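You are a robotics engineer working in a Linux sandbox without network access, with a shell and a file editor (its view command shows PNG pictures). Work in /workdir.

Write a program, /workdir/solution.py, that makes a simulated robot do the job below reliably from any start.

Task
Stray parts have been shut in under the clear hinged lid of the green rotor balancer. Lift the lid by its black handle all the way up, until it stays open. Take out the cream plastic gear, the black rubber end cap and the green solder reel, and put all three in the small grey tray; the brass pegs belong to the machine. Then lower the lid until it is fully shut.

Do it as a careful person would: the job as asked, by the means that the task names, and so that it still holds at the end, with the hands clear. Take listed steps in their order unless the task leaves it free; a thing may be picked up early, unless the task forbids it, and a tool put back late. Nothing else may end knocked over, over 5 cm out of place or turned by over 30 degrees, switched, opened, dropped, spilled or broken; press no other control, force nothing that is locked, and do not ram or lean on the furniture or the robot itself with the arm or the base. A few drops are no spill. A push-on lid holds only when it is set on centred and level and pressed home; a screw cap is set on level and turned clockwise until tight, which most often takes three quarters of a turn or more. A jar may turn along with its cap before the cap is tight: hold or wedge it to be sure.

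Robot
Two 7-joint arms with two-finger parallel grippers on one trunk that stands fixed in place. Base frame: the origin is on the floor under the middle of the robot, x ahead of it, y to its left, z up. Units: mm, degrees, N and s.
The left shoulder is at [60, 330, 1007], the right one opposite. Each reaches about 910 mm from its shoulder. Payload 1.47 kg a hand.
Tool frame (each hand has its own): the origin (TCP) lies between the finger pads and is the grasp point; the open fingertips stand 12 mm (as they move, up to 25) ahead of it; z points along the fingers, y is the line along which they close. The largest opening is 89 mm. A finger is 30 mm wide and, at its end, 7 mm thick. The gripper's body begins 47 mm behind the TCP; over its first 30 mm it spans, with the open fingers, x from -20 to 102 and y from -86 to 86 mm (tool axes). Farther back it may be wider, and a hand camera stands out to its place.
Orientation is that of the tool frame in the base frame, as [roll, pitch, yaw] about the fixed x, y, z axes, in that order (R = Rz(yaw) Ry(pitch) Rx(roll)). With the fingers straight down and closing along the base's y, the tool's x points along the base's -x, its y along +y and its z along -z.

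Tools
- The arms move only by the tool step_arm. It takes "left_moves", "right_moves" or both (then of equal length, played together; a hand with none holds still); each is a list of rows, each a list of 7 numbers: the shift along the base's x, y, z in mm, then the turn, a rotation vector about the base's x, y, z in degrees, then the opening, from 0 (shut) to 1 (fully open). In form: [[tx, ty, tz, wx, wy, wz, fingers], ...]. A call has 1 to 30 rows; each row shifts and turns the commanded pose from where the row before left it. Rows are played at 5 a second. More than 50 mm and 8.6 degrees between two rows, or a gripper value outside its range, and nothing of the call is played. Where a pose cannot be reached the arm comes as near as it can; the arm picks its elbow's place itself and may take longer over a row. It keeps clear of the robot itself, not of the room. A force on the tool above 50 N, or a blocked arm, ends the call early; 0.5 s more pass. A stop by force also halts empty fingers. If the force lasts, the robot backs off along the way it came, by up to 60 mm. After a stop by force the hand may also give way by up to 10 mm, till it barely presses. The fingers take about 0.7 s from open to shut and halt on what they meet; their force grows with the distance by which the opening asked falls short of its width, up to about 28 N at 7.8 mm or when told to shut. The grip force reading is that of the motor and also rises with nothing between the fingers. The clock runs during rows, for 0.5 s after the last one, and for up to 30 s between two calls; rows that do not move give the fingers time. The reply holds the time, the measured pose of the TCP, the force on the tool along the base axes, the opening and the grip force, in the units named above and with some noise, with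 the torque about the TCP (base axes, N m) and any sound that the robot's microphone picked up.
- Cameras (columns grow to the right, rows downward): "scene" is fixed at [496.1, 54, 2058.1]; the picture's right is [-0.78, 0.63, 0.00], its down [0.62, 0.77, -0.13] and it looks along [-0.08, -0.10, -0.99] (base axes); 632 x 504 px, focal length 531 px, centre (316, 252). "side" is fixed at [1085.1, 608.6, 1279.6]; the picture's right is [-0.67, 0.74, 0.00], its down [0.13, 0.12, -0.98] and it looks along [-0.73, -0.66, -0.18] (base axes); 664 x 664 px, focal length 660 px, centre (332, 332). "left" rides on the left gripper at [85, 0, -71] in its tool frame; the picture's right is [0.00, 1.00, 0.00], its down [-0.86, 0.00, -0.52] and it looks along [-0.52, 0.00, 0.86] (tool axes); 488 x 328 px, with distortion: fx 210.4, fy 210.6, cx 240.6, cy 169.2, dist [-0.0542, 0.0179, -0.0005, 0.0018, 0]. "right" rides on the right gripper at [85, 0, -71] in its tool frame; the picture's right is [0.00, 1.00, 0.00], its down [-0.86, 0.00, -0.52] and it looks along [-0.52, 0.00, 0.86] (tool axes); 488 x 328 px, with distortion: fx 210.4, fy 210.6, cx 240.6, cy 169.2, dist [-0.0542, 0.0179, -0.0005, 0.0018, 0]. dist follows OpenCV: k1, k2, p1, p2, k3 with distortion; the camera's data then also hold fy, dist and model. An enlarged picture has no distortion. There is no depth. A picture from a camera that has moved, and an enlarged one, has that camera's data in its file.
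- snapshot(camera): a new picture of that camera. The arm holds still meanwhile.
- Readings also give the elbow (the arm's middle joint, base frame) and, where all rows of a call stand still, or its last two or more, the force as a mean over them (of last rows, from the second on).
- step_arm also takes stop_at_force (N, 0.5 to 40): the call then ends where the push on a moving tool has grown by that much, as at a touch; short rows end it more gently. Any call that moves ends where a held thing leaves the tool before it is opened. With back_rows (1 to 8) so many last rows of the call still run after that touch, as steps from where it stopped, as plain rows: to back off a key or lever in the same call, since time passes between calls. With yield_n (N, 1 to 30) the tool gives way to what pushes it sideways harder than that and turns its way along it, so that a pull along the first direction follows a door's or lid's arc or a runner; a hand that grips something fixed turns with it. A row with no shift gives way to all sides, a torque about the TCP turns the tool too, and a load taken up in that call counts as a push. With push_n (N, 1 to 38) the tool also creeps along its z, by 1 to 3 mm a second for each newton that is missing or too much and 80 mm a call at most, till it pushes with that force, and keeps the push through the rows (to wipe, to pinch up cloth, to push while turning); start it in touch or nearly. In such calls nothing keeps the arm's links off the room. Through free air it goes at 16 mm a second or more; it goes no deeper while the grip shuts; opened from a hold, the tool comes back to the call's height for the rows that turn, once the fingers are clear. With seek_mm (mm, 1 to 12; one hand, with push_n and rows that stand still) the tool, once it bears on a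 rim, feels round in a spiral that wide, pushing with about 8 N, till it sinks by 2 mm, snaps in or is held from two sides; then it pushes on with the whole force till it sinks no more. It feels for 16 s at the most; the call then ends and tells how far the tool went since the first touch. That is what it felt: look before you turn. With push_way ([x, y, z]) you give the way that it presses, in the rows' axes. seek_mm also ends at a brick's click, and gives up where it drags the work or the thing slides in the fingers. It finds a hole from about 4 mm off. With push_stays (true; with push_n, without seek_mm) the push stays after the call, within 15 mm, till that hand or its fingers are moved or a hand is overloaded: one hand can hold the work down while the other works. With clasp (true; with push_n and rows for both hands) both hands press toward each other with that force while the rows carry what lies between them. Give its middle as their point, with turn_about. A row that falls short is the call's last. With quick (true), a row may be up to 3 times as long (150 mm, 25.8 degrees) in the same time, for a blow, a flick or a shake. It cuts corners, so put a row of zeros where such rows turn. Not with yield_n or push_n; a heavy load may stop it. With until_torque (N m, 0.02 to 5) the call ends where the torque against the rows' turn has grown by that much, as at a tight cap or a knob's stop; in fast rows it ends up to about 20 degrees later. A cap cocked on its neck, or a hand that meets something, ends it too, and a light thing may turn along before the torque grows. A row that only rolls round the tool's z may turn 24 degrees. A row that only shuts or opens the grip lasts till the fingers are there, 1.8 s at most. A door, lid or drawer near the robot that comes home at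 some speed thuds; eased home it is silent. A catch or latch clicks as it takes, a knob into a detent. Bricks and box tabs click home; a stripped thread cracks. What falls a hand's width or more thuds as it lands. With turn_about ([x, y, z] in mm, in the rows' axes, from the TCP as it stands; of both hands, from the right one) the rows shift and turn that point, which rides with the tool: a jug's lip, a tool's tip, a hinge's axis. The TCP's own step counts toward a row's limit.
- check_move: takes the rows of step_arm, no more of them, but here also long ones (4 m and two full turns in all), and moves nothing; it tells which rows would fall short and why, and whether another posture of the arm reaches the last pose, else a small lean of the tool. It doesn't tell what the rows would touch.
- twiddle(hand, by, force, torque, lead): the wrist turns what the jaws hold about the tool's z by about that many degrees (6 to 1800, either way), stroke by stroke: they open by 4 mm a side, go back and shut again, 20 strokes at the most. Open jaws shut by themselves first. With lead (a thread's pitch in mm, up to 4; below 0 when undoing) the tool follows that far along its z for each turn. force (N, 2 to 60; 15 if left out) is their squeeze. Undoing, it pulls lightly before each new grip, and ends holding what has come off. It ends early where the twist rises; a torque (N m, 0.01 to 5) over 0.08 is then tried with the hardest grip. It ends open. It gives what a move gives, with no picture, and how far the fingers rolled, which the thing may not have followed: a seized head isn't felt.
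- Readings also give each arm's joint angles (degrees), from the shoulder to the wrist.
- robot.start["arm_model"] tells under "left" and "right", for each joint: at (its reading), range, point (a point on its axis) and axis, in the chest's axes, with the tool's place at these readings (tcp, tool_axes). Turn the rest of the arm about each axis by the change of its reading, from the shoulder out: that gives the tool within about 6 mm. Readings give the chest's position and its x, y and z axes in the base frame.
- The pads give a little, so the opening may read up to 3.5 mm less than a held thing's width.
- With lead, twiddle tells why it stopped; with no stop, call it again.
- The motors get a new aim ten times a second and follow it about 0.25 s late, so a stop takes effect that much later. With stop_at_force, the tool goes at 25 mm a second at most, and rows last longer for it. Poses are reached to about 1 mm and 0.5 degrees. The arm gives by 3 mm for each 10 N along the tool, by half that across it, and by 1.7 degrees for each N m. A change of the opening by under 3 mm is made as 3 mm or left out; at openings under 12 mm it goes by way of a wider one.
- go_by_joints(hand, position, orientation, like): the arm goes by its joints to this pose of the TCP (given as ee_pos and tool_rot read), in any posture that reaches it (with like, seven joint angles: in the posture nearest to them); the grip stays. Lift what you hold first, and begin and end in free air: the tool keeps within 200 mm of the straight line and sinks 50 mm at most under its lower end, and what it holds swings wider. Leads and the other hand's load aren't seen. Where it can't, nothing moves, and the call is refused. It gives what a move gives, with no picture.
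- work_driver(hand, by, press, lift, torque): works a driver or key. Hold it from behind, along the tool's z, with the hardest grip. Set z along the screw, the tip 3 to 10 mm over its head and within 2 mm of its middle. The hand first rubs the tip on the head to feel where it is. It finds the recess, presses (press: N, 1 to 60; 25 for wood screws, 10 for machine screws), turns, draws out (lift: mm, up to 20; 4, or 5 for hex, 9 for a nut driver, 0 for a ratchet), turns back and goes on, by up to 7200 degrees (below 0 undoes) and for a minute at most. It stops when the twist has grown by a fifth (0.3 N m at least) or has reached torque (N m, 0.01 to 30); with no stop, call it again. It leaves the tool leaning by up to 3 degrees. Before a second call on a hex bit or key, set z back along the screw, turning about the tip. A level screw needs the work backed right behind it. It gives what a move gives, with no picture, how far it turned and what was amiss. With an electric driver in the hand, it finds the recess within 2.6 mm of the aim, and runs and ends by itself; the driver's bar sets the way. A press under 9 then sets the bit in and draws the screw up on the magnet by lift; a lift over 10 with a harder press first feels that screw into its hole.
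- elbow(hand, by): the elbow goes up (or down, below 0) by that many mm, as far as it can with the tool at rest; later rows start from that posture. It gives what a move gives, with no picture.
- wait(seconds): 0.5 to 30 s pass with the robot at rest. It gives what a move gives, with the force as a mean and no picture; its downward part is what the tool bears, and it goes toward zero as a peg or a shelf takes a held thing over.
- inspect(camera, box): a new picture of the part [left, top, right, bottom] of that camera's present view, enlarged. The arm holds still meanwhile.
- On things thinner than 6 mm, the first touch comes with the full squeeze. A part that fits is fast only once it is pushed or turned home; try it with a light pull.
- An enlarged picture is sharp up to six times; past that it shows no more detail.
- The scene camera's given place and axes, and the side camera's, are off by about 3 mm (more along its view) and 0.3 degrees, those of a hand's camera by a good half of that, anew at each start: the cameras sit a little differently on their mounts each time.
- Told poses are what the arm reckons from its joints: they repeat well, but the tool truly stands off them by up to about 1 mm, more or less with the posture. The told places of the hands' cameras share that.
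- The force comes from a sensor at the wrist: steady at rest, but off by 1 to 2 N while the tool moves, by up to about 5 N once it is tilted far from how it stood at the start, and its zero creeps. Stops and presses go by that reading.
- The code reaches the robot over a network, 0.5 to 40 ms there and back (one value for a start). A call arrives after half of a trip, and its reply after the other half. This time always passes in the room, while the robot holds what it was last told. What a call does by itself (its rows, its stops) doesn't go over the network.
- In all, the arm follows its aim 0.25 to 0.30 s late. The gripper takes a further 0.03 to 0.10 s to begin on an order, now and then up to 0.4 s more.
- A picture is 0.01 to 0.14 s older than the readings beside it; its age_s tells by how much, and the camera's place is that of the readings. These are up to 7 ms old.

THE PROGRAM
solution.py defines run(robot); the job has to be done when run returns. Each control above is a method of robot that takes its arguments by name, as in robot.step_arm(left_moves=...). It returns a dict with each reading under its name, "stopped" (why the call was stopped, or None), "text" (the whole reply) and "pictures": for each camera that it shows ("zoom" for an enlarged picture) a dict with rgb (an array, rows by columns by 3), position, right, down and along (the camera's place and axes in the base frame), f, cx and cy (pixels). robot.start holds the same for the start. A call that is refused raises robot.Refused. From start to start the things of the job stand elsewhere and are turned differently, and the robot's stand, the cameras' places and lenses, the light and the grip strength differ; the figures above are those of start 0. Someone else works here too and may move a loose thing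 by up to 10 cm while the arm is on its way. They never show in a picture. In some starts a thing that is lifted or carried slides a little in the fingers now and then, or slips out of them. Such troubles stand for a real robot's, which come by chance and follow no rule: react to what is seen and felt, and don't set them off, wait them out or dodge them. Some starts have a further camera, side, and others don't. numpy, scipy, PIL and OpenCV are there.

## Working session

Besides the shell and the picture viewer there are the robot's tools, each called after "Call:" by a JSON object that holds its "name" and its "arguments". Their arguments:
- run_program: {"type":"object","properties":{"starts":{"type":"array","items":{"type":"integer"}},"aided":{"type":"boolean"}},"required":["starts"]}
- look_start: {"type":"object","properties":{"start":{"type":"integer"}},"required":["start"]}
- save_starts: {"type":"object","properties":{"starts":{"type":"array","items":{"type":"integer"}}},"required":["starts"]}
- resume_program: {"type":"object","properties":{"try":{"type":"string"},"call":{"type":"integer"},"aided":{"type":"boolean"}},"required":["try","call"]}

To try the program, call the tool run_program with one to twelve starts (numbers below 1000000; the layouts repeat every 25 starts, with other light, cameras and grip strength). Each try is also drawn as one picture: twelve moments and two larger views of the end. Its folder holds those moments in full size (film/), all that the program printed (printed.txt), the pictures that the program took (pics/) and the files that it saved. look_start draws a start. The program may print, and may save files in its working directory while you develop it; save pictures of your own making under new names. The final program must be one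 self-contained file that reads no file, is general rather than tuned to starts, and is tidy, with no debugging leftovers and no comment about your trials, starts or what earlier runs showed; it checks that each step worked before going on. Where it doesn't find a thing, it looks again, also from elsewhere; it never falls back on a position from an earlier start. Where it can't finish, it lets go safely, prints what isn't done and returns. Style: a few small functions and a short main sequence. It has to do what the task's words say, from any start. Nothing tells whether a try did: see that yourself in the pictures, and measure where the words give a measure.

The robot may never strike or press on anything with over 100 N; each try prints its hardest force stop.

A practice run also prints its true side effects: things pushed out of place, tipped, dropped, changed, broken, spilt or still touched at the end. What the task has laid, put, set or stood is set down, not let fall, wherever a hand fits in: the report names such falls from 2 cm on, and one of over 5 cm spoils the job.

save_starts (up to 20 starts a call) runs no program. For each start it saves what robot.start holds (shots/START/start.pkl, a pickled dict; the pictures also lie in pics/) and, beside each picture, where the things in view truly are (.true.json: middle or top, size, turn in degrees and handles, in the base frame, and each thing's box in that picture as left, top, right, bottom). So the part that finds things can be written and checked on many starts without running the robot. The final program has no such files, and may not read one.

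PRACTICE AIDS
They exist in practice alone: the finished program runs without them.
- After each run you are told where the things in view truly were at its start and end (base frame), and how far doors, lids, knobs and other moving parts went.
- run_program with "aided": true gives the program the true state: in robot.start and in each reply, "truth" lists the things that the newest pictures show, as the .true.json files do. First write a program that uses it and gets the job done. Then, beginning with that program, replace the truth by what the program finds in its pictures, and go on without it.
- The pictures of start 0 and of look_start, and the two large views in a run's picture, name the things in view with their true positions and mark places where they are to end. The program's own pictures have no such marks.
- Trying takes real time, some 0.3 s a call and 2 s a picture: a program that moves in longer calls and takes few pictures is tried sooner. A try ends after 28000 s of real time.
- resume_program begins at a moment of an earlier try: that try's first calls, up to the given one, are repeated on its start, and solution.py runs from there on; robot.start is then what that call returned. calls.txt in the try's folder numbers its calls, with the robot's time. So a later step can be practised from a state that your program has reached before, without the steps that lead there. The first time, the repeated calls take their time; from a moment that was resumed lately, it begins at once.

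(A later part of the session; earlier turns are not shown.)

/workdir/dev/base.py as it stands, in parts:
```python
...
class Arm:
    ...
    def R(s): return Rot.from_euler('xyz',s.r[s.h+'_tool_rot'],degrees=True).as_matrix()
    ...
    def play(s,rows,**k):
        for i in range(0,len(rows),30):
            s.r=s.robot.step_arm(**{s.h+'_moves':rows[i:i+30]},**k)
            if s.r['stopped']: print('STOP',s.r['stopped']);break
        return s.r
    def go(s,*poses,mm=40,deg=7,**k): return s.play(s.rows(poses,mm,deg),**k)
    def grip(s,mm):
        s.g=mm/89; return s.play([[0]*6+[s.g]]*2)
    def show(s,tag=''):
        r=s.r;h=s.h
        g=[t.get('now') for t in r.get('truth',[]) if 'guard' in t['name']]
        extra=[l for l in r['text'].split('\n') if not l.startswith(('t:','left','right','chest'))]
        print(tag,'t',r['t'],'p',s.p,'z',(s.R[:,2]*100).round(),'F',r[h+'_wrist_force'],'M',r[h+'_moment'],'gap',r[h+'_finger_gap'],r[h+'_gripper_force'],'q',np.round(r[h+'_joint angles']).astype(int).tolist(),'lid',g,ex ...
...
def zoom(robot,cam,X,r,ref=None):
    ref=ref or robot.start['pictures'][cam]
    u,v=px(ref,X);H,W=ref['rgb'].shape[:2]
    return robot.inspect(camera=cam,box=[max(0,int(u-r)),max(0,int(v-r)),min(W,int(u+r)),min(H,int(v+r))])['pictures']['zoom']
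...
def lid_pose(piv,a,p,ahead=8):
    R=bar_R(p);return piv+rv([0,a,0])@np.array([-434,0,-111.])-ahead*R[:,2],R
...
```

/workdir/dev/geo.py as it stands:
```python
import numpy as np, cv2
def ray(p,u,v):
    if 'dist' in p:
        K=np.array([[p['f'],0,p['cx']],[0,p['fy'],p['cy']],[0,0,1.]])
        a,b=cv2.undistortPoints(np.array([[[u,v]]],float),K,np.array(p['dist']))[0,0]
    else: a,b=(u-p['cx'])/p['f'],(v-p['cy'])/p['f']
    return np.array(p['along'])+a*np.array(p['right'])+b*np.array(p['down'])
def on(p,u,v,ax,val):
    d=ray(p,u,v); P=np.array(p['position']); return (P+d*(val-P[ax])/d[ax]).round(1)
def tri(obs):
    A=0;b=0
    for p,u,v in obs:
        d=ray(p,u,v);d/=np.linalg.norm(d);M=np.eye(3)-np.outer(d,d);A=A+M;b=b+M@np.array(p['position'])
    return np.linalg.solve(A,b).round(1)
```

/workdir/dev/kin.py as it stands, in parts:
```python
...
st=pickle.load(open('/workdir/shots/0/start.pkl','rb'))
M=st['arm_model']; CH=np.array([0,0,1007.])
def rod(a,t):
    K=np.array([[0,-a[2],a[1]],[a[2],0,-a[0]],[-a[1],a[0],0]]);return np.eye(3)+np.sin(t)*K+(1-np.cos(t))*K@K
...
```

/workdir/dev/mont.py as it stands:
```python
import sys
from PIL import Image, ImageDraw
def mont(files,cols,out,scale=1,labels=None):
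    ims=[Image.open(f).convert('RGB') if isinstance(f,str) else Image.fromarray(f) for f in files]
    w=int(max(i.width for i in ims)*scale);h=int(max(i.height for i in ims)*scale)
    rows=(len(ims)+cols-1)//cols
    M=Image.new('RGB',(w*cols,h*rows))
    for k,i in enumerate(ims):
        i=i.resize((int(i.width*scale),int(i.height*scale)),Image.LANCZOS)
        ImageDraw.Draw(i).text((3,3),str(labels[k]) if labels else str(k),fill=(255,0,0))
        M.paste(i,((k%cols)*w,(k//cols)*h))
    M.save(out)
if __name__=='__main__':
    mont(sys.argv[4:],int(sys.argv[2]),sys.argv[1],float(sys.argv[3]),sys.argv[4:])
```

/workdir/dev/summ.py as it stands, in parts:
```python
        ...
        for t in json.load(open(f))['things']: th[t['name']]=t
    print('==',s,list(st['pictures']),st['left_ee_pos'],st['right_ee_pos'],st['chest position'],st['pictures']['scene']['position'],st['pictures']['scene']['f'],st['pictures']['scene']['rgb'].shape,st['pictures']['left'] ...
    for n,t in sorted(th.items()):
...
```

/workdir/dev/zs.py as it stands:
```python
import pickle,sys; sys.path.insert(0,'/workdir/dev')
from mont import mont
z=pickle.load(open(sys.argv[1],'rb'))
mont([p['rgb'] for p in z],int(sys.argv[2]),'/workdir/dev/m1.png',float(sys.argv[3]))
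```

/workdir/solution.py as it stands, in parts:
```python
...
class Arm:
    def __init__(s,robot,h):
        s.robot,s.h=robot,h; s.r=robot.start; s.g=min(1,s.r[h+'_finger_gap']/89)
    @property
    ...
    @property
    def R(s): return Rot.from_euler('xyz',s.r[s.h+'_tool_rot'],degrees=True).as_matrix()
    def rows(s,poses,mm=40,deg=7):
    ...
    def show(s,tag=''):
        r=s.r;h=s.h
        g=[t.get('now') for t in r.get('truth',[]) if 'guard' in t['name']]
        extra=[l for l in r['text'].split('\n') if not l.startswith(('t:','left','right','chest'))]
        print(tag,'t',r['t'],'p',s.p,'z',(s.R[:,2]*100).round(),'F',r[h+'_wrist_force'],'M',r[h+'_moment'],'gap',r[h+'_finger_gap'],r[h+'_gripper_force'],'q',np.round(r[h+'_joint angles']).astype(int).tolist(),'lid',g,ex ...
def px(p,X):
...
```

View /workdir/dev/m1.png

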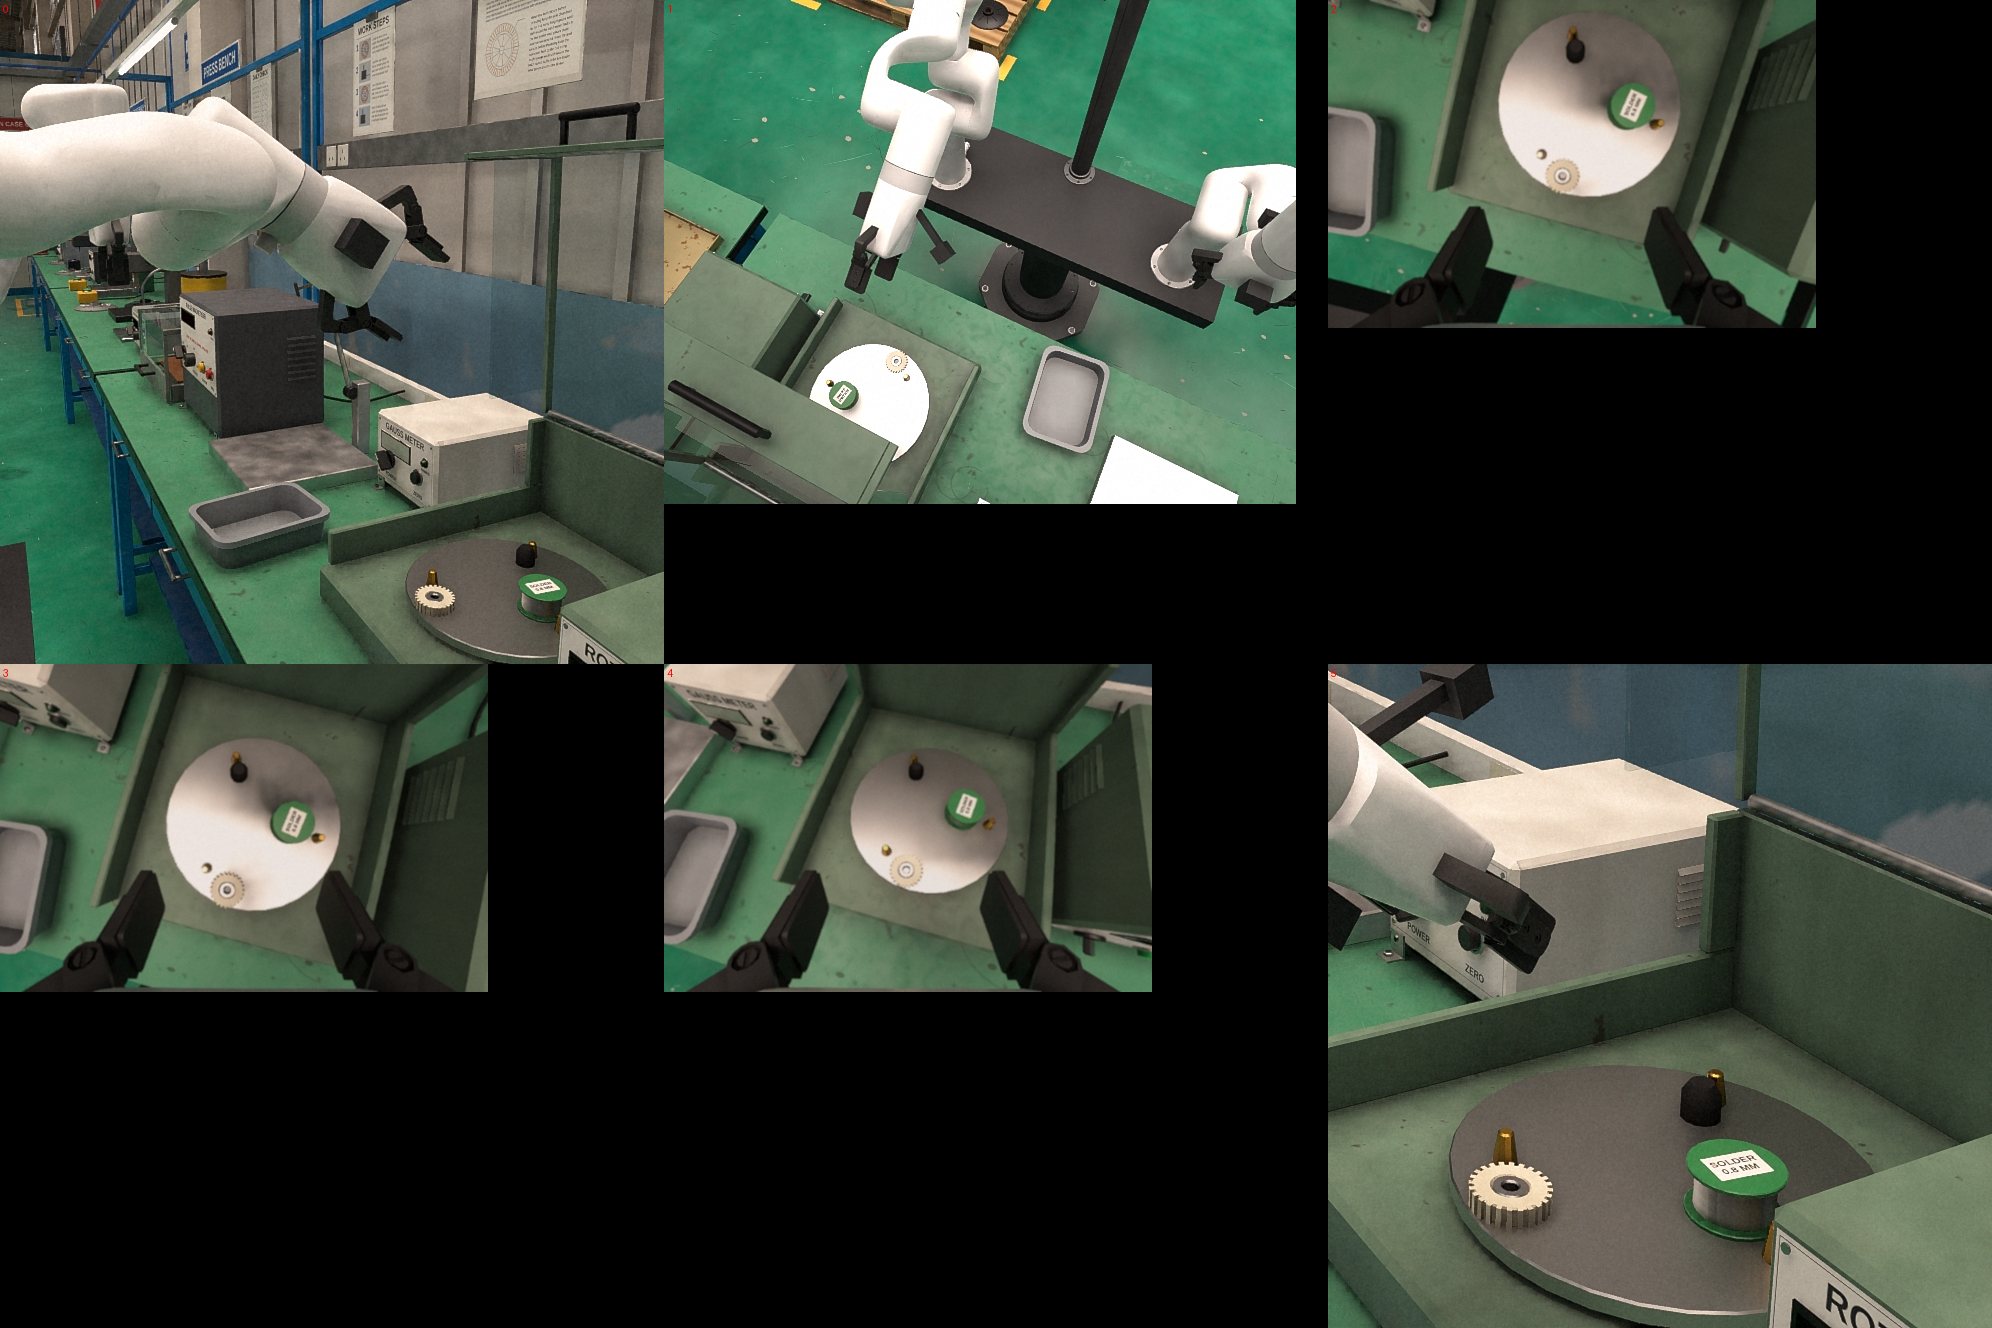

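View /workdir/dev/m2.png

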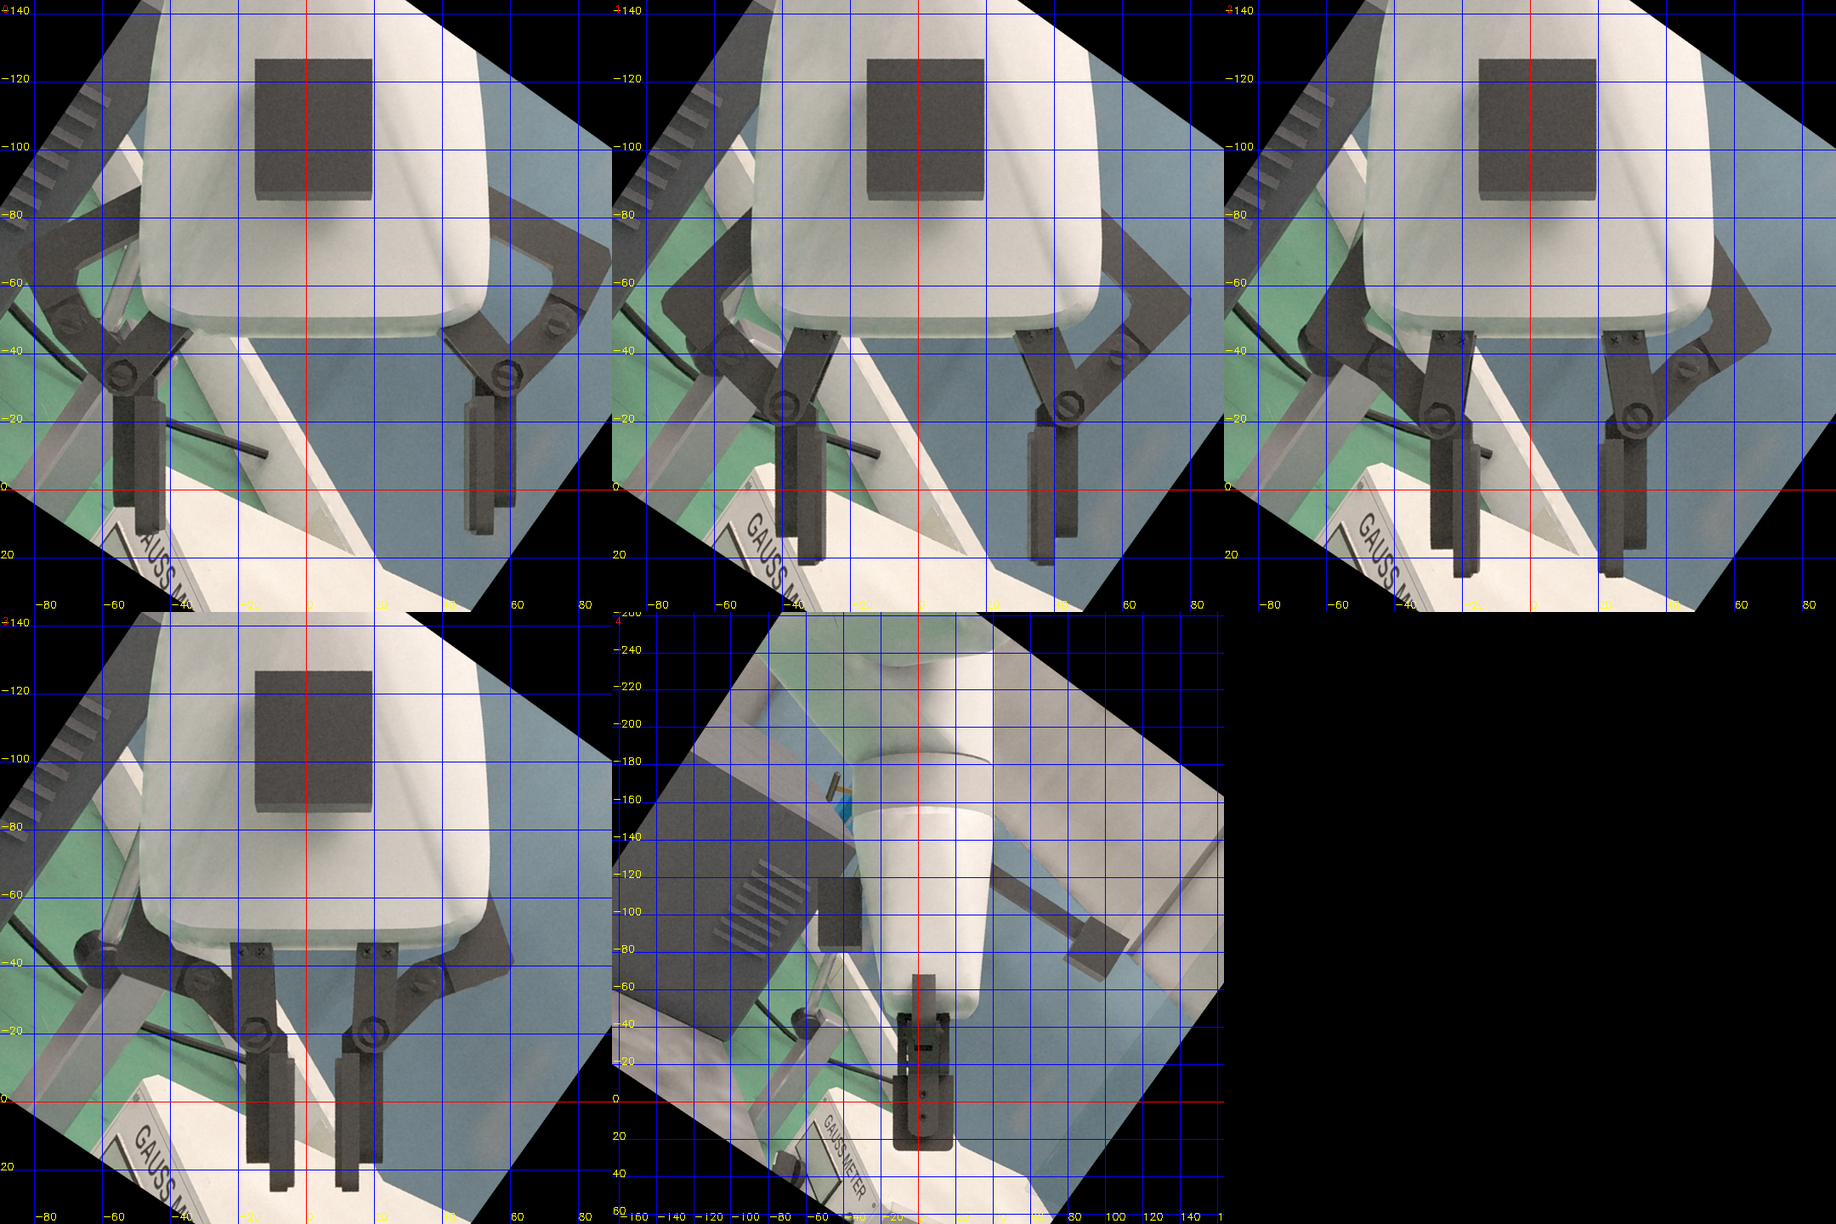

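```bash
cd /workdir; cat dev/base.py - > solution.py <<'E'
def run(robot):
    piv=np.array([926,-180,1016.])
    A=Arm(robot,'right');A.g=0
    still=lambda n=3:A.play([[0]*6+[A.g]]*n)
    A.go(lid_pose(piv,80,15));still();A.show('80')
    still();A.show('still');still();A.show('still')
    A.grip(20);still();A.show('loose')
    a=[t['now'] for t in A.r['truth'] if 'guard' in t['name']][0]
    A.go(lid_pose(piv,a,15,16));still();A.show('ahead16')
    Z=[];side=robot.snapshot(camera='side')['pictures']['side']
    for rel in (75,80,83,86,89,92,95,100):
        A.go(lid_pose(piv,a,a-rel,16),deg=2);still();A.show(f'rel {rel}')
        if rel in(80,86,92):Z.append(zoom(robot,'side',A.p,60,side))
    pickle.dump(Z,open('zooms.pkl','wb'))
    A.go((A.p-A.R[:,2]*70,A.R));still();A.show('back')
    p=A.p
    A.play([[40,0,0,0,0,0,A.g]][:0]+[[-40,0,-20,0,0,0,A.g]]*3);A.show('fast');still();A.show('settled');still();A.show('settled');print(p+[-120,0,-60])
E
```

```text
(no output)
```

Call:
{"name": "resume_program", "arguments": {"try": "003_start10", "call": 44, "aided": true}}

```text
start 10: the program ran to its end; ended at 80 s after 33 calls; force stops 1, the hardest at 59 N; side effects: none; picture: runs/007_start10/film.png
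truly, at the start (base frame, mm): rotor balancer guard middle [680.0, -180.0, 983.0], turned to -0.0 degrees (shut 0.0, open 95.0); nylon planet gear middle [608.0, -169.0, 872.0], turned -170.0 degrees; parts tray middle [512.0, 193.0, 825.0], turned -174.0 degrees; axle end cap middle [772.0, -142.0, 878.0], turned -56.0 degrees; solder reel middle [719.0, -231.0, 881.0], turned -8.0 degrees; rotor balancer power switch middle [578.0, -429.0, 870.0], turned to -0.0 degrees (shut 0.0, open 90.0)
truly, at the end (base frame, mm): rotor balancer guard middle [851.0, -180.0, 1253.0], turned to 80.1 degrees (shut 0.0, open 95.0); nylon planet gear middle [608.0, -169.0, 872.0], turned -170.0 degrees; parts tray middle [512.0, 193.0, 825.0], turned -174.0 degrees; axle end cap middle [772.0, -142.0, 878.0], turned -56.0 degrees; solder reel middle [719.0, -231.0, 881.0], turned -8.0 degrees
truly, parts that move: rotor balancer guard turns from 0 (shut) to 95 (open) degrees: -0 at the start, -0 to 88.1 on the way, 80.1 at the end; rotor balancer power switch turns from 0 (shut) to 90 (open) degrees: -0 at the start, -0 to -0 on the way, -0 at the end
-0.16, -0.01] gap 20.5 0.1 q [4, 13, 14, 64, -35, 32, -58] lid [80.5] []
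ahead16 t 53.7 p [ 728.  -178.2 1427.8] z [ 97.   0. -25.] F [-1.5, 0.2, -0.7] M [-0.02, -0.17, -0.01] gap 20.5 0.0 q [4, 11, 14, 68, -36, 31, -56] lid [80.5] []
rel 75 t 56.4 p [ 728.7 -179.9 1427.4] z [100.  -0. -10.] F [-1.3, 0.4, -0.7] M [-0.01, -0.14, -0.05] gap 20.5 0.1 q [5, 9, 8, 75, -51, 18, -40] lid [80.5] []
rel 80 t 58.8 p [ 728.8 -179.9 1425.3] z [100.  -0.  -1.] F [-0.9, 0.0, -0.6] M [-0.01, -0.11, 0.01] gap 20.5 0.0 q [7, 8, 4, 77, -65, 13, -26] lid [80.5] []
rel 83 t 60.9 p [ 729.5 -179.5 1425.8] z [100.  -0.   5.] F [-1.3, 0.3, -0.9] M [0.0, -0.13, -0.02] gap 20.5 0.0 q [9, 9, 2, 76, -77, 11, -14] lid [80.5] []
rel 86 t 63.2 p [ 727.9 -180.9 1423.9] z [100.   0.   9.] F [-2.7, 0.3, 1.0] M [0.0, 0.02, 0.0] gap 20.1 0.0 q [10, 8, 0, 76, -89, 9, -1] lid [80.5] []
rel 89 t 65.4 p [ 725.4 -180.4 1425.2] z [99.  0. 15.] F [-10.0, -1.3, 0.9] M [-0.04, 0.32, -0.01] gap 20.1 0.1 q [11, 8, -1, 75, -103, 10, 12] lid [80.6] []
rel 92 t 67.5 p [ 724.7 -180.5 1425.4] z [98. -0. 18.] F [-15.3, -2.3, 5.6] M [-0.22, 1.38, -0.05] gap 18.3 0.0 q [12, 8, -1, 75, -110, 11, 18] lid [80.7] []
rel 95 t 69.9 p [ 723.3 -180.2 1423.3] z [98.  2. 22.] F [-22.8, -2.6, 9.1] M [0.7, 4.01, -0.27] gap 16.4 0.0 q [12, 8, -1, 75, -123, 10, 30] lid [80.8] []
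STOP stopped in row 4 (right hand): the force on the tool passed its limit at 59 N (the readings are from after the stop); the commanded pose is now the measured one
rel 100 t 72.3 p [ 718.3 -184.6 1422.3] z [97.  4. 22.] F [-11.6, -2.3, -0.1] M [-0.02, 0.74, -0.07] gap 18.9 0.1 q [11, 7, 0, 76, -127, 9, 35] lid [80.1] ['stops so far: 1, the hardest at 59 N']
back t 74.6 p [ 654.6 -185.2 1406.5] z [97.  4. 24.] F [-1.1, 0.4, -1.0] M [0.01, -0.12, -0.02] gap 19.5 0.0 q [11, -7, 2, 94, -137, 15, 45] lid [80.1] ['stops so far: 1, the hardest at 59 N']
fast t 76.5 p [ 535.7 -185.1 1347. ] z [97.  4. 24.] F [-1.3, 0.2, -0.9] M [0.0, -0.09, -0.02] gap 19.5 0.0 q [14, -31, 4, 124, -138, 23, 48] lid [80.1] ['stops so far: 1, the hardest at 59 N']
settled t 78.5 p [ 534.3 -185.6 1347. ] z [97.  4. 24.] F [-1.3, 0.3, -1.0] M [0.02, -0.1, -0.03] gap 19.5 0.1 q [14, -32, 4, 125, -138, 23, 47] lid [80.1] ['stops so far: 1, the hardest at 59 N']
settled t 79.6 p [ 534.5 -185.7 1346.8] z [97.  4. 24.] F [-1.1, 0.3, -1.0] M [0.02, -0.11, -0.03] gap 19.5 0.0 q [14, -32, 4, 125, -138, 23, 47] lid [80.1] ['stops so far: 1, the hardest at 59 N']
[ 534.6 -185.2 1346.5]
```

```bash
cd /workdir; cat runs/007*/printed.txt | sed 's/ q \[[^]]*\]//' | head -5; python3 dev/zs.py runs/007*/zooms.pkl 3 0.7
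```

```text
80 t 46.1 p [ 736.2 -180.1 1428.1] z [ 97.   0. -26.] F [4.8, 0.7, -2.9] M [-0.04, -0.3, -0.03] gap 11.5 20.5 lid [80.6] []
still t 47.3 p [ 736.1 -180.1 1428.1] z [ 97.   0. -26.] F [4.6, 0.5, -3.1] M [-0.03, -0.21, -0.01] gap 11.5 20.6 lid [80.6] []
still t 48.4 p [ 736.  -180.1 1428.1] z [ 97.   0. -26.] F [4.3, 0.3, -3.2] M [-0.04, -0.17, 0.12] gap 11.5 20.9 lid [80.5] []
loose t 51.6 p [ 735.9 -179.9 1428.1] z [ 97.   0. -26.] F [-0.9, 0.2, -0.8] M [-0.01, -0.16, -0.01] gap 20.5 0.1 lid [80.5] []
ahead16 t 53.7 p [ 728.  -178.2 1427.8] z [ 97.   0. -25.] F [-1.5, 0.2, -0.7] M [-0.02, -0.17, -0.01] gap 20.5 0.0 lid [80.5] []
```

```bash
cd /workdir; python3 - <<'E'
import sys; sys.path.insert(0,'dev')
from kin import *
m=M['right'];P=np.array(m['point']);A=np.array(m['axis'])
def perp(v,a): a=a/np.linalg.norm(a);return v-a*(v@a)
print(np.linalg.norm(perp(P[3]-P[1],A[3])),np.linalg.norm(perp(P[4]-P[3],A[3])),(P[4]-m['tcp'])@np.array(m['tool_axes']).T)
def handle(piv,a): return piv+rod([0,1,0],np.radians(a))@np.array([-434,0,-111.])
S=np.array([60,-330,1007.])
for piv in ([826,-30,1016],[826,-180,1016],[876,-30,1016],[876,-130,1016],[926,-130,1016],[926,-180,1016],[926,-30,1016]):
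  out=[]
  for ahead,rel,yaw in ((8,76,0),(16,83,0),(18,85,0),(20,87,0),(16,80,15),(18,82,15),(18,82,25)):
    for a in np.arange(95,80,-.1):
        z=rod([0,1,0],np.radians(a-rel))@rod([0,0,1],np.radians(yaw))@np.array([1,0,0.])
        f=handle(np.array(piv,float),a)-[0,24,0]-(247.2+ahead)*z-S; ax=f@z; rad=np.linalg.norm(f-ax*z)
        if np.hypot(ax,rad-76)<647.5:break
    out.append(round(a,1))
  print(piv,out)
E
python3 - <<'E'
import sys,pickle,glob; sys.path.insert(0,'/workdir/dev')
from geo import *
Z=pickle.load(open(glob.glob('/workdir/runs/006*/zooms.pkl')[0],'rb'))
side,scene,h2,h3,h4,sz=Z
o=np.array([492,-180,0])
def T(*a): return tri(a)-o
print('wall top front-left',T((side,331,533),(h4,775-664,879-664),(h3,93,905-664)))
print('deck FL',on(side,321,569,2,850)-o,on(side,321,569,1,-0)-o)
print('rear inner corner deck',on(sz,1732-1328,1009-664,2,850)-o,T((sz,1732-1328,1009-664),(h4,871-664,700-664)))
print('rear post top',on(sz,1712-1328,818-664,1,-8)-o,on(sz,1740-1328,813-664,1,-8)-o, on(sz,1712-1328,952-664,1,-8)-o)
print('wall inner foot',on(sz,1500-1328,1064-664,2,850)-o)
print('peg tops',T((sz,1506-1328,1133-664),(h4,886-664,850-664),(h2,1541-1328,155)),T((sz,1715-1328,1072-664),(h4,912-664,756-664),(h2,1572-1328,30)))
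print('gauss front top right',T((side,437,447),(h4,814-664,707-664)), 'bottom',on(side,437,506,2,805)-o,on(side,379,478,2,805)-o, on(side,378,412,0,492+300)-o,on(side,437,447,0,492+300)-o)
print('plate',on(scene,1115-664,435,2,830)-o,on(scene,1238-664,495,2,830)-o)
print('tray rim',[on(scene,u-664,v,2,850)-[512,193,0] for u,v in [(1043,345),(1110,363),(1094,455),(1021,432)]])
print('control top corner',T((side,561,614),(scene,797-664,298)),T((sz,1771-1328,1212-664),(scene,797-664,298)))
E
```

```text
297.66323099362955 351.13128056608383 [  66.60618  -36.69777 -246.74366]
[826, -30, 1016] [np.float64(91.3), np.float64(94.1), np.float64(94.9), np.float64(95.0), np.float64(94.8), np.float64(95.0), np.float64(95.0)]
[826, -180, 1016] [np.float64(95.0), np.float64(95.0), np.float64(95.0), np.float64(95.0), np.float64(95.0), np.float64(95.0), np.float64(95.0)]
[876, -30, 1016] [np.float64(87.8), np.float64(90.4), np.float64(91.1), np.float64(91.8), np.float64(91.0), np.float64(91.7), np.float64(92.0)]
[876, -130, 1016] [np.float64(91.1), np.float64(93.7), np.float64(94.5), np.float64(95.0), np.float64(93.5), np.float64(94.3), np.float64(94.0)]
[926, -130, 1016] [np.float64(87.4), np.float64(89.8), np.float64(90.5), np.float64(91.1), np.float64(89.6), np.float64(90.3), np.float64(90.0)]
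[926, -180, 1016] [np.float64(88.4), np.float64(90.9), np.float64(91.5), np.float64(92.2), np.float64(90.3), np.float64(91.0), np.float64(90.4)]
[926, -30, 1016] [np.float64(84.1), np.float64(86.5), np.float64(87.1), np.float64(87.7), np.float64(87.1), np.float64(87.7), np.float64(87.8)]
wall top front-left [ 54.4 171.9 898.9]
deck FL [ 38.5 167.2 850. ] [ 44.4 180.  841.5]
rear inner corner deck [429.7 166.6 850. ] [444.4 178.3 844.5]
rear post top [ 402.7  172.  1007.1] [ 429.8  172.  1006.9] [410.9 172.  898.6]
wall inner foot [220.9 173.  850. ]
peg tops [133.9  44.1 888.3] [298.2  47.7 885.7]
gauss front top right [ 215.4  140.1 1013.2] bottom [345.2 333.9 805. ] [311.6 485.4 805. ] [300.  472.7 946.8] [300.  275.3 945.5]
plate [ 49.5 493.3 830. ] [ 49.9 758.4 830. ]
tray rim [array([-77. , -93.3, 850. ]), array([-104.1,   55.3,  850. ]), array([ 88.5,  90.9, 850. ]), array([112.7, -62.6, 850. ])]
control top corner [ 106.1 -207.3  990.1] [ 106.2 -205.1  994. ]
```

```bash
cd /workdir; cat > dev/core.py <<'E'
import itertools
from collections import namedtuple

import cv2
import numpy as np
from scipy.spatial.transform import Rotation

X, Y, Z = np.eye(3)

# Sizes in mm. Places are in the machine's frame: its origin is on the bench under the
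# middle of the shut lid's handle, x points to the hinge and z up.
BAR, BAR_LENGTH, BAR_RADIUS = np.array([0, 0, 105.]), 118, 6
LIP = np.array([40, 0, 53.])
HINGE, WIDE_OPEN = np.array([434, 0, 216.]), 95
DISC, DISC_RADIUS, DECK = np.array([218, 0, 66.]), 128, 50
PEG_CIRCLE, PEG_RADIUS, PEG_HEIGHT = 95, 6.5, 21
TRAY_HALF, TRAY_CORNER, TRAY_RIM, TRAY_FLOOR = np.array([95, 70.]), 28, 50, 4
SIZES = {"reel": (27, 30), "gear": (24, 12), "cap": (13, 24)}

Solid = namedtuple("Solid", "x y half_x half_y top bottom yaw corner wall", defaults=(0, 0, 0, 0))
FIXED = [
    Solid(240, 0, 200, 180, DECK),
    Solid(*DISC[:2], DISC_RADIUS, DISC_RADIUS, DISC[2], corner=DISC_RADIUS),
    Solid(245, 171, 193, 9, 100), Solid(245, -171, 193, 9, 100),
    Solid(420, 171, 20, 9, 220), Solid(420, -171, 20, 9, 220),
    Solid(380, 178, 65, 5, 700, 205), Solid(380, -178, 65, 5, 700, 205),
    Solid(445, 0, 20, 180, 700),
    Solid(240, -330, 165, 128, 195),
    Solid(420, 372, 140, 108, 150),
]


class Trouble(Exception):
    """A step did not work and trying again did not help."""


def turn(x=0, y=0, z=0):
    return Rotation.from_euler("xyz", [x, y, z], degrees=True).as_matrix()


def unit(v):
    return v / np.linalg.norm(v, axis=-1, keepdims=True)


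def span(low, high, step):
    return np.linspace(low, high, int(np.ceil(abs(high - low) / step)) + 1)


def grid(*axes):
    return np.stack(np.meshgrid(*axes, indexing="ij"), -1).reshape(-1, len(axes))


class Hand:
    """One arm with its camera; poses are (point, axes) in the frame (origin, axes)."""

    def __init__(self, robot, side):
        self.robot, self.side, self.reply = robot, side, robot.start
        self.origin, self.axes = np.zeros(3), np.eye(3)
        self.opening = min(self.gap, 89)
        model = robot.start["arm_model"][side]
        joints, bend = np.array(model["point"]), np.array(model["axis"][3])
        self.base = joints[1] + robot.start["chest position"]
        self.length = sum(np.linalg.norm(np.cross(joints[3] - joints[i], bend)) for i in (1, 4))
        wrist = np.array(model["tool_axes"]) @ (joints[4] - model["tcp"])
        self.wrist_back, self.wrist_aside = -wrist[2], np.hypot(*wrist[:2])

    def read(self, name):
        return np.array(self.reply[f"{self.side}_{name}"])

    def local(self, point):
        return (point - self.origin) @ self.axes

    @property
    def pose(self):
        return self.local(self.read("ee_pos")), self.axes.T @ turn(*self.read("tool_rot"))

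    @property
    def gap(self):
        return float(self.read("finger_gap"))

    @property
    def force(self):
        return self.read("wrist_force") @ self.axes

    def bearing(self, point):
        x, y, _ = point - self.local(self.base)
        return np.degrees(np.arctan2(y, x))

    def slack(self, point, axes):
        """By how much the arm is longer than these poses need."""
        flange = point - self.wrist_back * axes[..., 2] - self.local(self.base)
        along = (flange * axes[..., 2]).sum(-1)
        aside = np.linalg.norm(np.cross(flange, axes[..., 2]), axis=-1)
        return self.length - np.hypot(along, aside - self.wrist_aside)

    def play(self, steps, **guard):
        """Play the steps and come to rest; tell whether nothing stopped them."""
        rows = [[*map(float, step), self.opening / 89] for step in [*steps, np.zeros(6), np.zeros(6)]]
        for first in range(0, len(rows), 30):
            self.reply = self.robot.step_arm(**{f"{self.side}_moves": rows[first:first + 30]}, **guard)
            if self.reply["stopped"]:
                self.reply = self.robot.wait(seconds=0.5)
                return False
        return True

    def move(self, *poses, step=35, start=None, **guard):
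        steps = []
        for (p, a), (q, b) in itertools.pairwise([start or self.pose, *poses]):
            spin = Rotation.from_matrix(b @ a.T).as_rotvec(degrees=True)
            n = int(max(np.linalg.norm(q - p) / step, np.linalg.norm(spin) / 7)) + 1
            steps += [np.r_[self.axes @ (q - p), self.axes @ spin] / n] * n
        return self.play(steps, **guard)

    def shift(self, by, **options):
        point, axes = self.pose
        return self.move((point + by, axes), **options)

    def grip(self, opening):
        self.opening = float(np.clip(opening, 0, 89))
        self.play([np.zeros(6)])
        return self.gap


# ---------------------------------------------------------------- the lid

def on_lid(point, angle):
    return HINGE + turn(y=angle) @ (point - HINGE)


def lid_pose(point, angle, pitch, ahead):
    """The tool pitched down, its jaws across the hinge's way, this far short of a point of the lid."""
    axes = turn(y=pitch) @ np.c_[Y, Z, X]
    return on_lid(point, angle) - ahead * axes[:, 2], axes


def bar_grip(angle):
    pitch = max(np.interp(angle, [0, 50, 85], [40, 25, 8]), angle - 78)
    return lid_pose(BAR - 22 * Y, angle, pitch, 10)


def bar_push(angle):
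    return lid_pose(BAR - 34 * Y, angle, angle - 97, 31)


def lip_grip(angle):
    return lid_pose(LIP - 22 * Y, angle, angle - 90, 6)


def backed(pose, by):
    return pose[0] - by * pose[1][:, 2], pose[1]


def farthest(hand, pose_at):
    return next(a for a in span(WIDE_OPEN + 1.5, 0, 0.1) if hand.slack(*pose_at(a)) > 1.5)


def swing(hand, pose_at, start, end, step=2, **guard):
    """Follow the lid's arc in stages, giving way to what pushes across it."""
    for a, b in itertools.pairwise(span(start, end, 8)):
        way = unit(pose_at(a + 0.1)[0] - pose_at(a)[0])
        give = 0.12 * (hand.force - way * (hand.force @ way))
        path = [pose_at(t) for t in span(a, b, step)]
        path = [(p + give * i / (len(path) - 1), axes) for i, (p, axes) in enumerate(path)]
        ok = hand.move(*path[1:], start=path[0], **guard)
        log(hand, f'swing {b:.1f} off {(hand.pose[0]-pose_at(b)[0]).round(1)}')
        if not ok:
            return False
    return True


# ---------------------------------------------------------------- planning

def outline(points, solid):
    """Distance, seen from above, from the solid's outline; below zero inside."""
    c, s = np.cos(np.radians(solid.yaw)), np.sin(np.radians(solid.yaw))
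    x, y = points[..., 0] - solid.x, points[..., 1] - solid.y
    u = abs(c * x + s * y) - solid.half_x + solid.corner
    v = abs(c * y - s * x) - solid.half_y + solid.corner
    return np.hypot(u.clip(0), v.clip(0)) + np.maximum(u, v).clip(None, 0) - solid.corner


def distance(points, solids):
    nearest = np.full(points.shape[:-1], np.inf)
    for solid in solids:
        flat = outline(points, solid)
        if solid.wall:
            flat = abs(flat + solid.wall / 2) - solid.wall / 2
        high = np.maximum(points[..., 2] - solid.top, solid.bottom - points[..., 2])
        nearest = np.minimum(nearest, np.hypot(flat.clip(0), high.clip(0)) + np.maximum(flat, high).clip(None, 0))
    return nearest


def fingertip(gap):
    return np.interp(gap, [0, 35, 60, 89], [25.5, 25, 21.5, 12.5])


def hand_shape(gap):
    """Points on the hand in tool axes, and the room that each one wants round it."""
    tip, y = fingertip(gap), gap / 2
    knuckle = [0, np.interp(gap, [0, 35, 89], [54, 69, 86]), np.interp(gap, [0, 35, 89], [-38, -46, -68])]
    finger = np.r_[grid(span(-15, 15, 5), [y, y + 7], [tip, tip - 8, tip - 18, tip - 30]),
                   grid([-8, 0, 8], [y + 13.5], [tip - 8, tip - 18, tip - 30, tip - 40]),
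                   (np.linspace([0, y + 18, tip - 42], knuckle, 6) + 8 * np.array([[X], [-X]])).reshape(-1, 3)]
    body = np.r_[grid([-20, 0, 20], span(-51, 51, 17), [-47, -80]), grid([-55], [-17, 17], [-85, -125]),
                 grid([78, 95, 110], [-15, 15], [-66, -95]), grid([-40, 0, 40], [-45, 0, 45], [-150, -210, -280])]
    points = np.r_[finger, finger * [1, -1, 1], body]
    return points, np.where(points[:, 2] < -46, 6., 0)


def clearance(points, axes, gap, solids):
    shape, room = hand_shape(gap)
    return (distance(points[:, None] + shape @ axes.transpose(0, 2, 1), solids) - room).min(1)


def downward(heading, tilt, roll=0):
    """Tool axes with the fingers down, leaning toward the heading, the camera on top."""
    angles = np.stack(np.broadcast_arrays(180 + roll, -tilt, heading), -1)
    return Rotation.from_euler("xyz", angles, degrees=True).as_matrix()


def post(centre, radius, top):
    return Solid(*centre[:2], radius, radius, top, corner=radius)


def part_solid(name, centre):
    return post(centre, SIZES[name][0], centre[2] + SIZES[name][1] / 2)


def hover(hand, point, axes, height=80):
    return point + height * Z - 35 * unit((point - hand.local(hand.base)) * [1, 1, 0]), axes


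def in_reach(hand, points, axes, rise):
    return np.minimum(hand.slack(points + rise * Z, axes), hand.slack(*hover(hand, points, axes))) > 6


def plan_grasp(hand, name, centre, solids):
    radius, height = SIZES[name]
    rolls = [-16, -8, 0, 8, 16] if name == "cap" else [0]
    swivel, tilt, roll, shift = grid(span(-100, 100, 8), span(5, 35, 5), rolls, [-5, 0, 5]).T
    heading = hand.bearing(centre) + swivel
    axes = downward(heading, tilt, roll)
    tips = grid([-15, 15], [-radius - 7, radius + 7], [fingertip(2 * radius)])
    ahead = np.c_[np.cos(np.radians(heading)), np.sin(np.radians(heading)), 0 * heading]
    points = centre + ahead * (shift + 0.2 * tilt)[:, None] - fingertip(2 * radius) * axes[:, :, 2]
    points[:, 2] = centre[2] - height / 2 + 2 - (axes[:, 2] @ tips.T).min(1)
    ok = in_reach(hand, points, axes, 35)
    points, axes = points[ok], axes[ok]
    cost = (0.012 * abs(swivel) + 0.06 * abs(tilt - 20) + 0.2 * abs(roll) + 0.2 * abs(shift))[ok]
    solids = [s for s in solids if s.top > centre[2] - height / 2 + 1]
    best = None
    for spare in (8, 5):
        room = np.minimum(*(clearance(points, axes, 2 * radius + more, solids) for more in (0, 2 * spare)))
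        score = np.minimum(room, spare - 1) - cost
        i = score.argmax()
        if best is None or score[i] > best[0]:
            best = score[i], (points[i], axes[i]), 2 * (radius + spare), room[i], (swivel[ok][i], tilt[ok][i], roll[ok][i], shift[ok][i])
    return best


def tray_solid(centre, yaw):
    return Solid(*centre[:2], *TRAY_HALF, TRAY_RIM, yaw=yaw, corner=TRAY_CORNER, wall=13)


def plan_place(hand, name, held, level, tray, solids):
    radius, height = SIZES[name]
    spots = grid(span(-66, 66, 6), span(-42, 42, 6), [TRAY_FLOOR + height / 2]) @ turn(z=tray.yaw).T + [tray.x, tray.y, 0]
    solids = [tray, *solids]
    free = distance(spots, solids) - radius
    spots, free = spots[free > 1], free[free > 1]
    index, swivel, tilt = grid(np.arange(len(spots)), span(-90, 90, 10), level + np.array([0, 8, 16, 24])).T
    spots, free = spots[index.astype(int)], free[index.astype(int)]
    axes = downward(hand.bearing(np.array([tray.x, tray.y, 0])) + swivel, tilt)
    points = spots - axes @ held
    ok = in_reach(hand, points, axes, 62) & (tilt <= 48)
    spots, points, axes = spots[ok], points[ok], axes[ok]
    near = [s for s in solids if outline(spots, s).min() < 200]
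    room = np.minimum(free[ok], clearance(points, axes, 2 * radius + 8, near))
    aside = np.hypot(spots[:, 0] - tray.x, spots[:, 1] - tray.y)
    i = (np.minimum(room, 7) + 0.06 * aside - 0.006 * abs(swivel[ok]) - 0.12 * (tilt[ok] - level)).argmax()
    return (points[i], axes[i]), spots[i], room[i], (swivel[ok][i], tilt[ok][i])
E
cat > dev/aided.py <<'E'


import pickle
np.set_printoptions(precision=1, suppress=True, linewidth=200)
TRUE, PICS = {}, []
NAMES = {"reel": "solder reel", "gear": "nylon planet gear", "cap": "axle end cap"}
def note(reply):
    for t in reply.get('truth', []): TRUE[t['name']] = t
def log(hand, tag=''):
    note(hand.reply); r = hand.reply
    print(tag, 't', r['t'], 'p', hand.pose[0], 'F', hand.force, 'gap', hand.gap, hand.read('gripper_force'), 'q', hand.read('joint angles').round().astype(int).tolist(), 'lid', TRUE['rotor balancer guard']['now'])
class Spy:
    def __init__(s, robot): s.r = robot; s.start = robot.start
    def __getattr__(s, n):
        def f(**k):
            r = getattr(s.r, n)(**k); note(r)
            extra = [l for l in r['text'].split('\n') if not l.startswith(('t:', 'left_', 'right_', 'chest', 'right joints', 'left joints'))]
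            if n in ('step_arm', 'wait') and extra: print('   !', extra)
            return r
        return f
def shot(hand, tag, target=None, radius=None, camera=None):
    camera = camera or hand.side
    r = hand.robot.snapshot(camera=camera); p = r['pictures'][camera]; z = None
    if target is not None:
        d = hand.origin + target - p['position']; depth = d @ p['along']
        u, v, k = p['cx'] + p['f'] * (d @ p['right']) / depth, p['cy'] + p['f'] * (d @ p['down']) / depth, p['f'] * radius / depth
        H, W = p['rgb'].shape[:2]
        z = hand.robot.inspect(camera=camera, box=[int(max(0, u - k * W / H)), int(max(0, v - k)), int(min(W, u + k * W / H)), int(min(H, v + k))])['pictures']['zoom']
    PICS.append(dict(tag=tag, pic=p, zoom=z, truth=dict(TRUE), seen=[t['name'] for t in r.get('truth', [])], pose=hand.pose, origin=hand.origin, gap=hand.gap))
def true(hand, name): return hand.local(np.array(TRUE[NAMES[name]]['centre']))
def true_tray(hand):
    t = TRUE['parts tray']; return tray_solid(hand.local(np.array(t['centre'])), t['yaw'])

def run(robot):
    try: job(Spy(robot))
    finally: pickle.dump(PICS, open('pics.pkl', 'wb'))

def job(robot):
    note(robot.start)
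    left, hand = Hand(robot, 'left'), Hand(robot, 'right')
    left.shift(np.array([-100, 250, 60.])); log(left, 'parked')
    hand.origin = np.array(TRUE['rotor balancer guard']['pivot']) - HINGE
    home = hand.pose
    shot(hand, 'scene0', camera='scene')
    for p in ([55, 0, 310], [-115, 0, 240]):
        hand.move((np.array(p, float), home[1])); shot(hand, 'bar', BAR, 70)
    hand.opening = 32
    pre = backed(bar_grip(0), 50)
    hand.move((pre[0] + [-20, 0, 80], pre[1]), pre); log(hand, 'pre')
    hand.move(bar_grip(0), step=8, stop_at_force=8); hand.grip(0); log(hand, 'grip')
    top = farthest(hand, bar_grip); print('top', top, farthest(hand, bar_push), farthest(hand, lip_grip))
    direct = top > WIDE_OPEN + .5
    if direct:
        swing(hand, bar_grip, 0, 93.5); swing(hand, bar_grip, 93.5, top, step=.2, stop_at_force=8)
        hand.grip(22); hand.move(backed(hand.pose, 100)); hand.grip(89); shot(hand, 'top', on_lid(BAR, 95), 90)
    else:
        a = min(top - 1, 90)
        swing(hand, bar_grip, 0, a); hand.grip(22); hand.move(backed(hand.pose, 100)); hand.grip(89); shot(hand, 'top', on_lid(BAR, a), 90)
        hand.grip(0); hand.move(backed(bar_push(a), 30), bar_push(a - 1), step=15); log(hand, 'tips')
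        swing(hand, bar_push, a - 1, 93.5, step=1); swing(hand, bar_push, 93.5, farthest(hand, bar_push), step=.2, stop_at_force=8)
        hand.move(backed(hand.pose, 30), backed(bar_grip(95), 130)); hand.grip(89); shot(hand, 'top', on_lid(BAR, 95), 90)
    log(hand, 'open')
    survey = np.array([20, 0, 270.]), downward(0, 50)
    hand.move((np.array([60, -10, 480.]), bar_grip(50)[1]), survey)
    placed = {}
    for attempt in range(7):
        hand.opening = 89
        hand.move(survey); log(hand, 'survey'); shot(hand, 'survey', DISC, 150); shot(hand, 'scene', camera='scene')
        tray = true_tray(hand)
        todo = [n for n in SIZES if outline(true(hand, n), tray) > -10]
        if not todo: break
        name = todo[0]
        for again in range(3):
            centre = true(hand, name)
            spin = TRUE.get('rotor balancer spindle', {}).get('now', 0)
            pegs = [post(DISC + turn(z=spin + k) @ X * PEG_CIRCLE, PEG_RADIUS, DISC[2] + PEG_HEIGHT) for k in (30, 150, 270)]
            others = [part_solid(n, true(hand, n)) for n in SIZES if n != name]
            score, pose, gap, room, info = plan_grasp(hand, name, centre, FIXED + pegs + others + [tray])
            print(name, TRUE[NAMES[name]], 'grasp', room.round(1), gap, np.array(info))
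            hand.move(hover(hand, *pose)); shot(hand, 'hover ' + name, centre, 70)
            if np.linalg.norm(true(hand, name) - centre) < 2: break
            print('MOVED', centre, true(hand, name))
        hand.grip(gap)
        hand.move((pose[0] + 35 * Z, pose[1]))
        hand.move((pose[0] + 4 * Z, pose[1]), step=5, stop_at_force=6); log(hand, 'near')
        hand.move((pose[0] - 9 * Z, pose[1]), step=1, stop_at_force=3); log(hand, f'touch {hand.pose[0][2]-pose[0][2]:.1f}')
        hand.shift((2.5 + fingertip(2 * SIZES[name][0]) - fingertip(gap)) * Z); log(hand, f'eased {hand.pose[0][2]-pose[0][2]:.1f}')
        hand.grip(0); log(hand, 'gripped')
        held = hand.pose[1].T @ (centre - hand.pose[0]) * [1, 0, 1]
        hand.shift(35 * Z, step=10); log(hand, 'lifted'); print('   in hand', hand.pose[1].T @ (true(hand, name) - hand.pose[0]), held, TRUE[NAMES[name]]['tilt'])
        mid = np.array([tray.x, tray.y, 0]); heading = hand.bearing(mid)
        view = mid + 190 * Z - 100 * (turn(z=heading) @ X), downward(heading, 35)
        gate = np.array([130, 60, 175.]), downward(35, 28)
        ok = hand.move(hover(hand, *pose), gate, view); log(hand, 'view')
        if not ok or hand.gap < 8:
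            print('LOST', TRUE[NAMES[name]]); hand.shift(40 * Z); hand.grip(89); shot(hand, 'lost'); hand.move(gate); continue
        shot(hand, 'tray held ' + name); tray = true_tray(hand)
        pose, spot, room, pinfo = plan_place(hand, name, held, info[1], tray, FIXED + others)
        print('place', spot, room.round(1), np.array(pinfo), tray)
        ok = hand.move(hover(hand, pose[0] + 20 * Z, pose[1]), (pose[0] + 62 * Z, pose[1]))
        print('   in hand', hand.pose[1].T @ (true(hand, name) - hand.pose[0]), TRUE[NAMES[name]]['tilt'], 'tray', true_tray(hand)[:2])
        if ok and hand.move((pose[0] + 10 * Z, pose[1]), step=5, stop_at_force=6):
            hand.move((pose[0] - 10 * Z, pose[1]), step=1, stop_at_force=3)
        log(hand, f'down {hand.pose[0][2]-pose[0][2]:.1f}')
        hand.shift(1 * Z); hand.grip(2 * SIZES[name][0] + 8); hand.shift(62 * Z, step=12)
        hand.opening = 89; hand.move(view); shot(hand, 'tray', mid + 20 * Z, 130); print('   put', true(hand, name), TRUE[NAMES[name]]['tilt'], true_tray(hand)[:2])
    hand.move((np.array([60, -10, 480.]), bar_grip(50)[1]), backed(bar_grip(95), 130)); shot(hand, 'top', on_lid(BAR, 95), 90)
    a = TRUE['rotor balancer guard']['now']
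    if not direct:
        hand.grip(26); hand.move(backed(lip_grip(a), 45)); hand.move(lip_grip(a), step=5, stop_at_force=6); log(hand, 'lip'); hand.grip(0); log(hand, 'lip held')
        b = min(top - 1, 90); swing(hand, lip_grip, a, b, step=1); hand.grip(26); hand.move(backed(hand.pose, 45), backed(bar_grip(b), 100)); hand.grip(89); shot(hand, 'top', on_lid(BAR, b), 90); a = b
    hand.grip(22); hand.move(backed(bar_grip(a), 35)); hand.move(bar_grip(a), step=5, stop_at_force=6); hand.grip(0); log(hand, 'bar held')
    swing(hand, bar_grip, a, 1.5); swing(hand, bar_grip, 1.5, -1.5, step=.2, stop_at_force=10)
    hand.grip(32); hand.move(backed(hand.pose, 100)); hand.grip(89); shot(hand, 'shut', BAR, 90)
    hand.shift(100 * Z); log(hand, 'end')
E
cat dev/core.py dev/aided.py > solution.py
```

```text
(no output)
```

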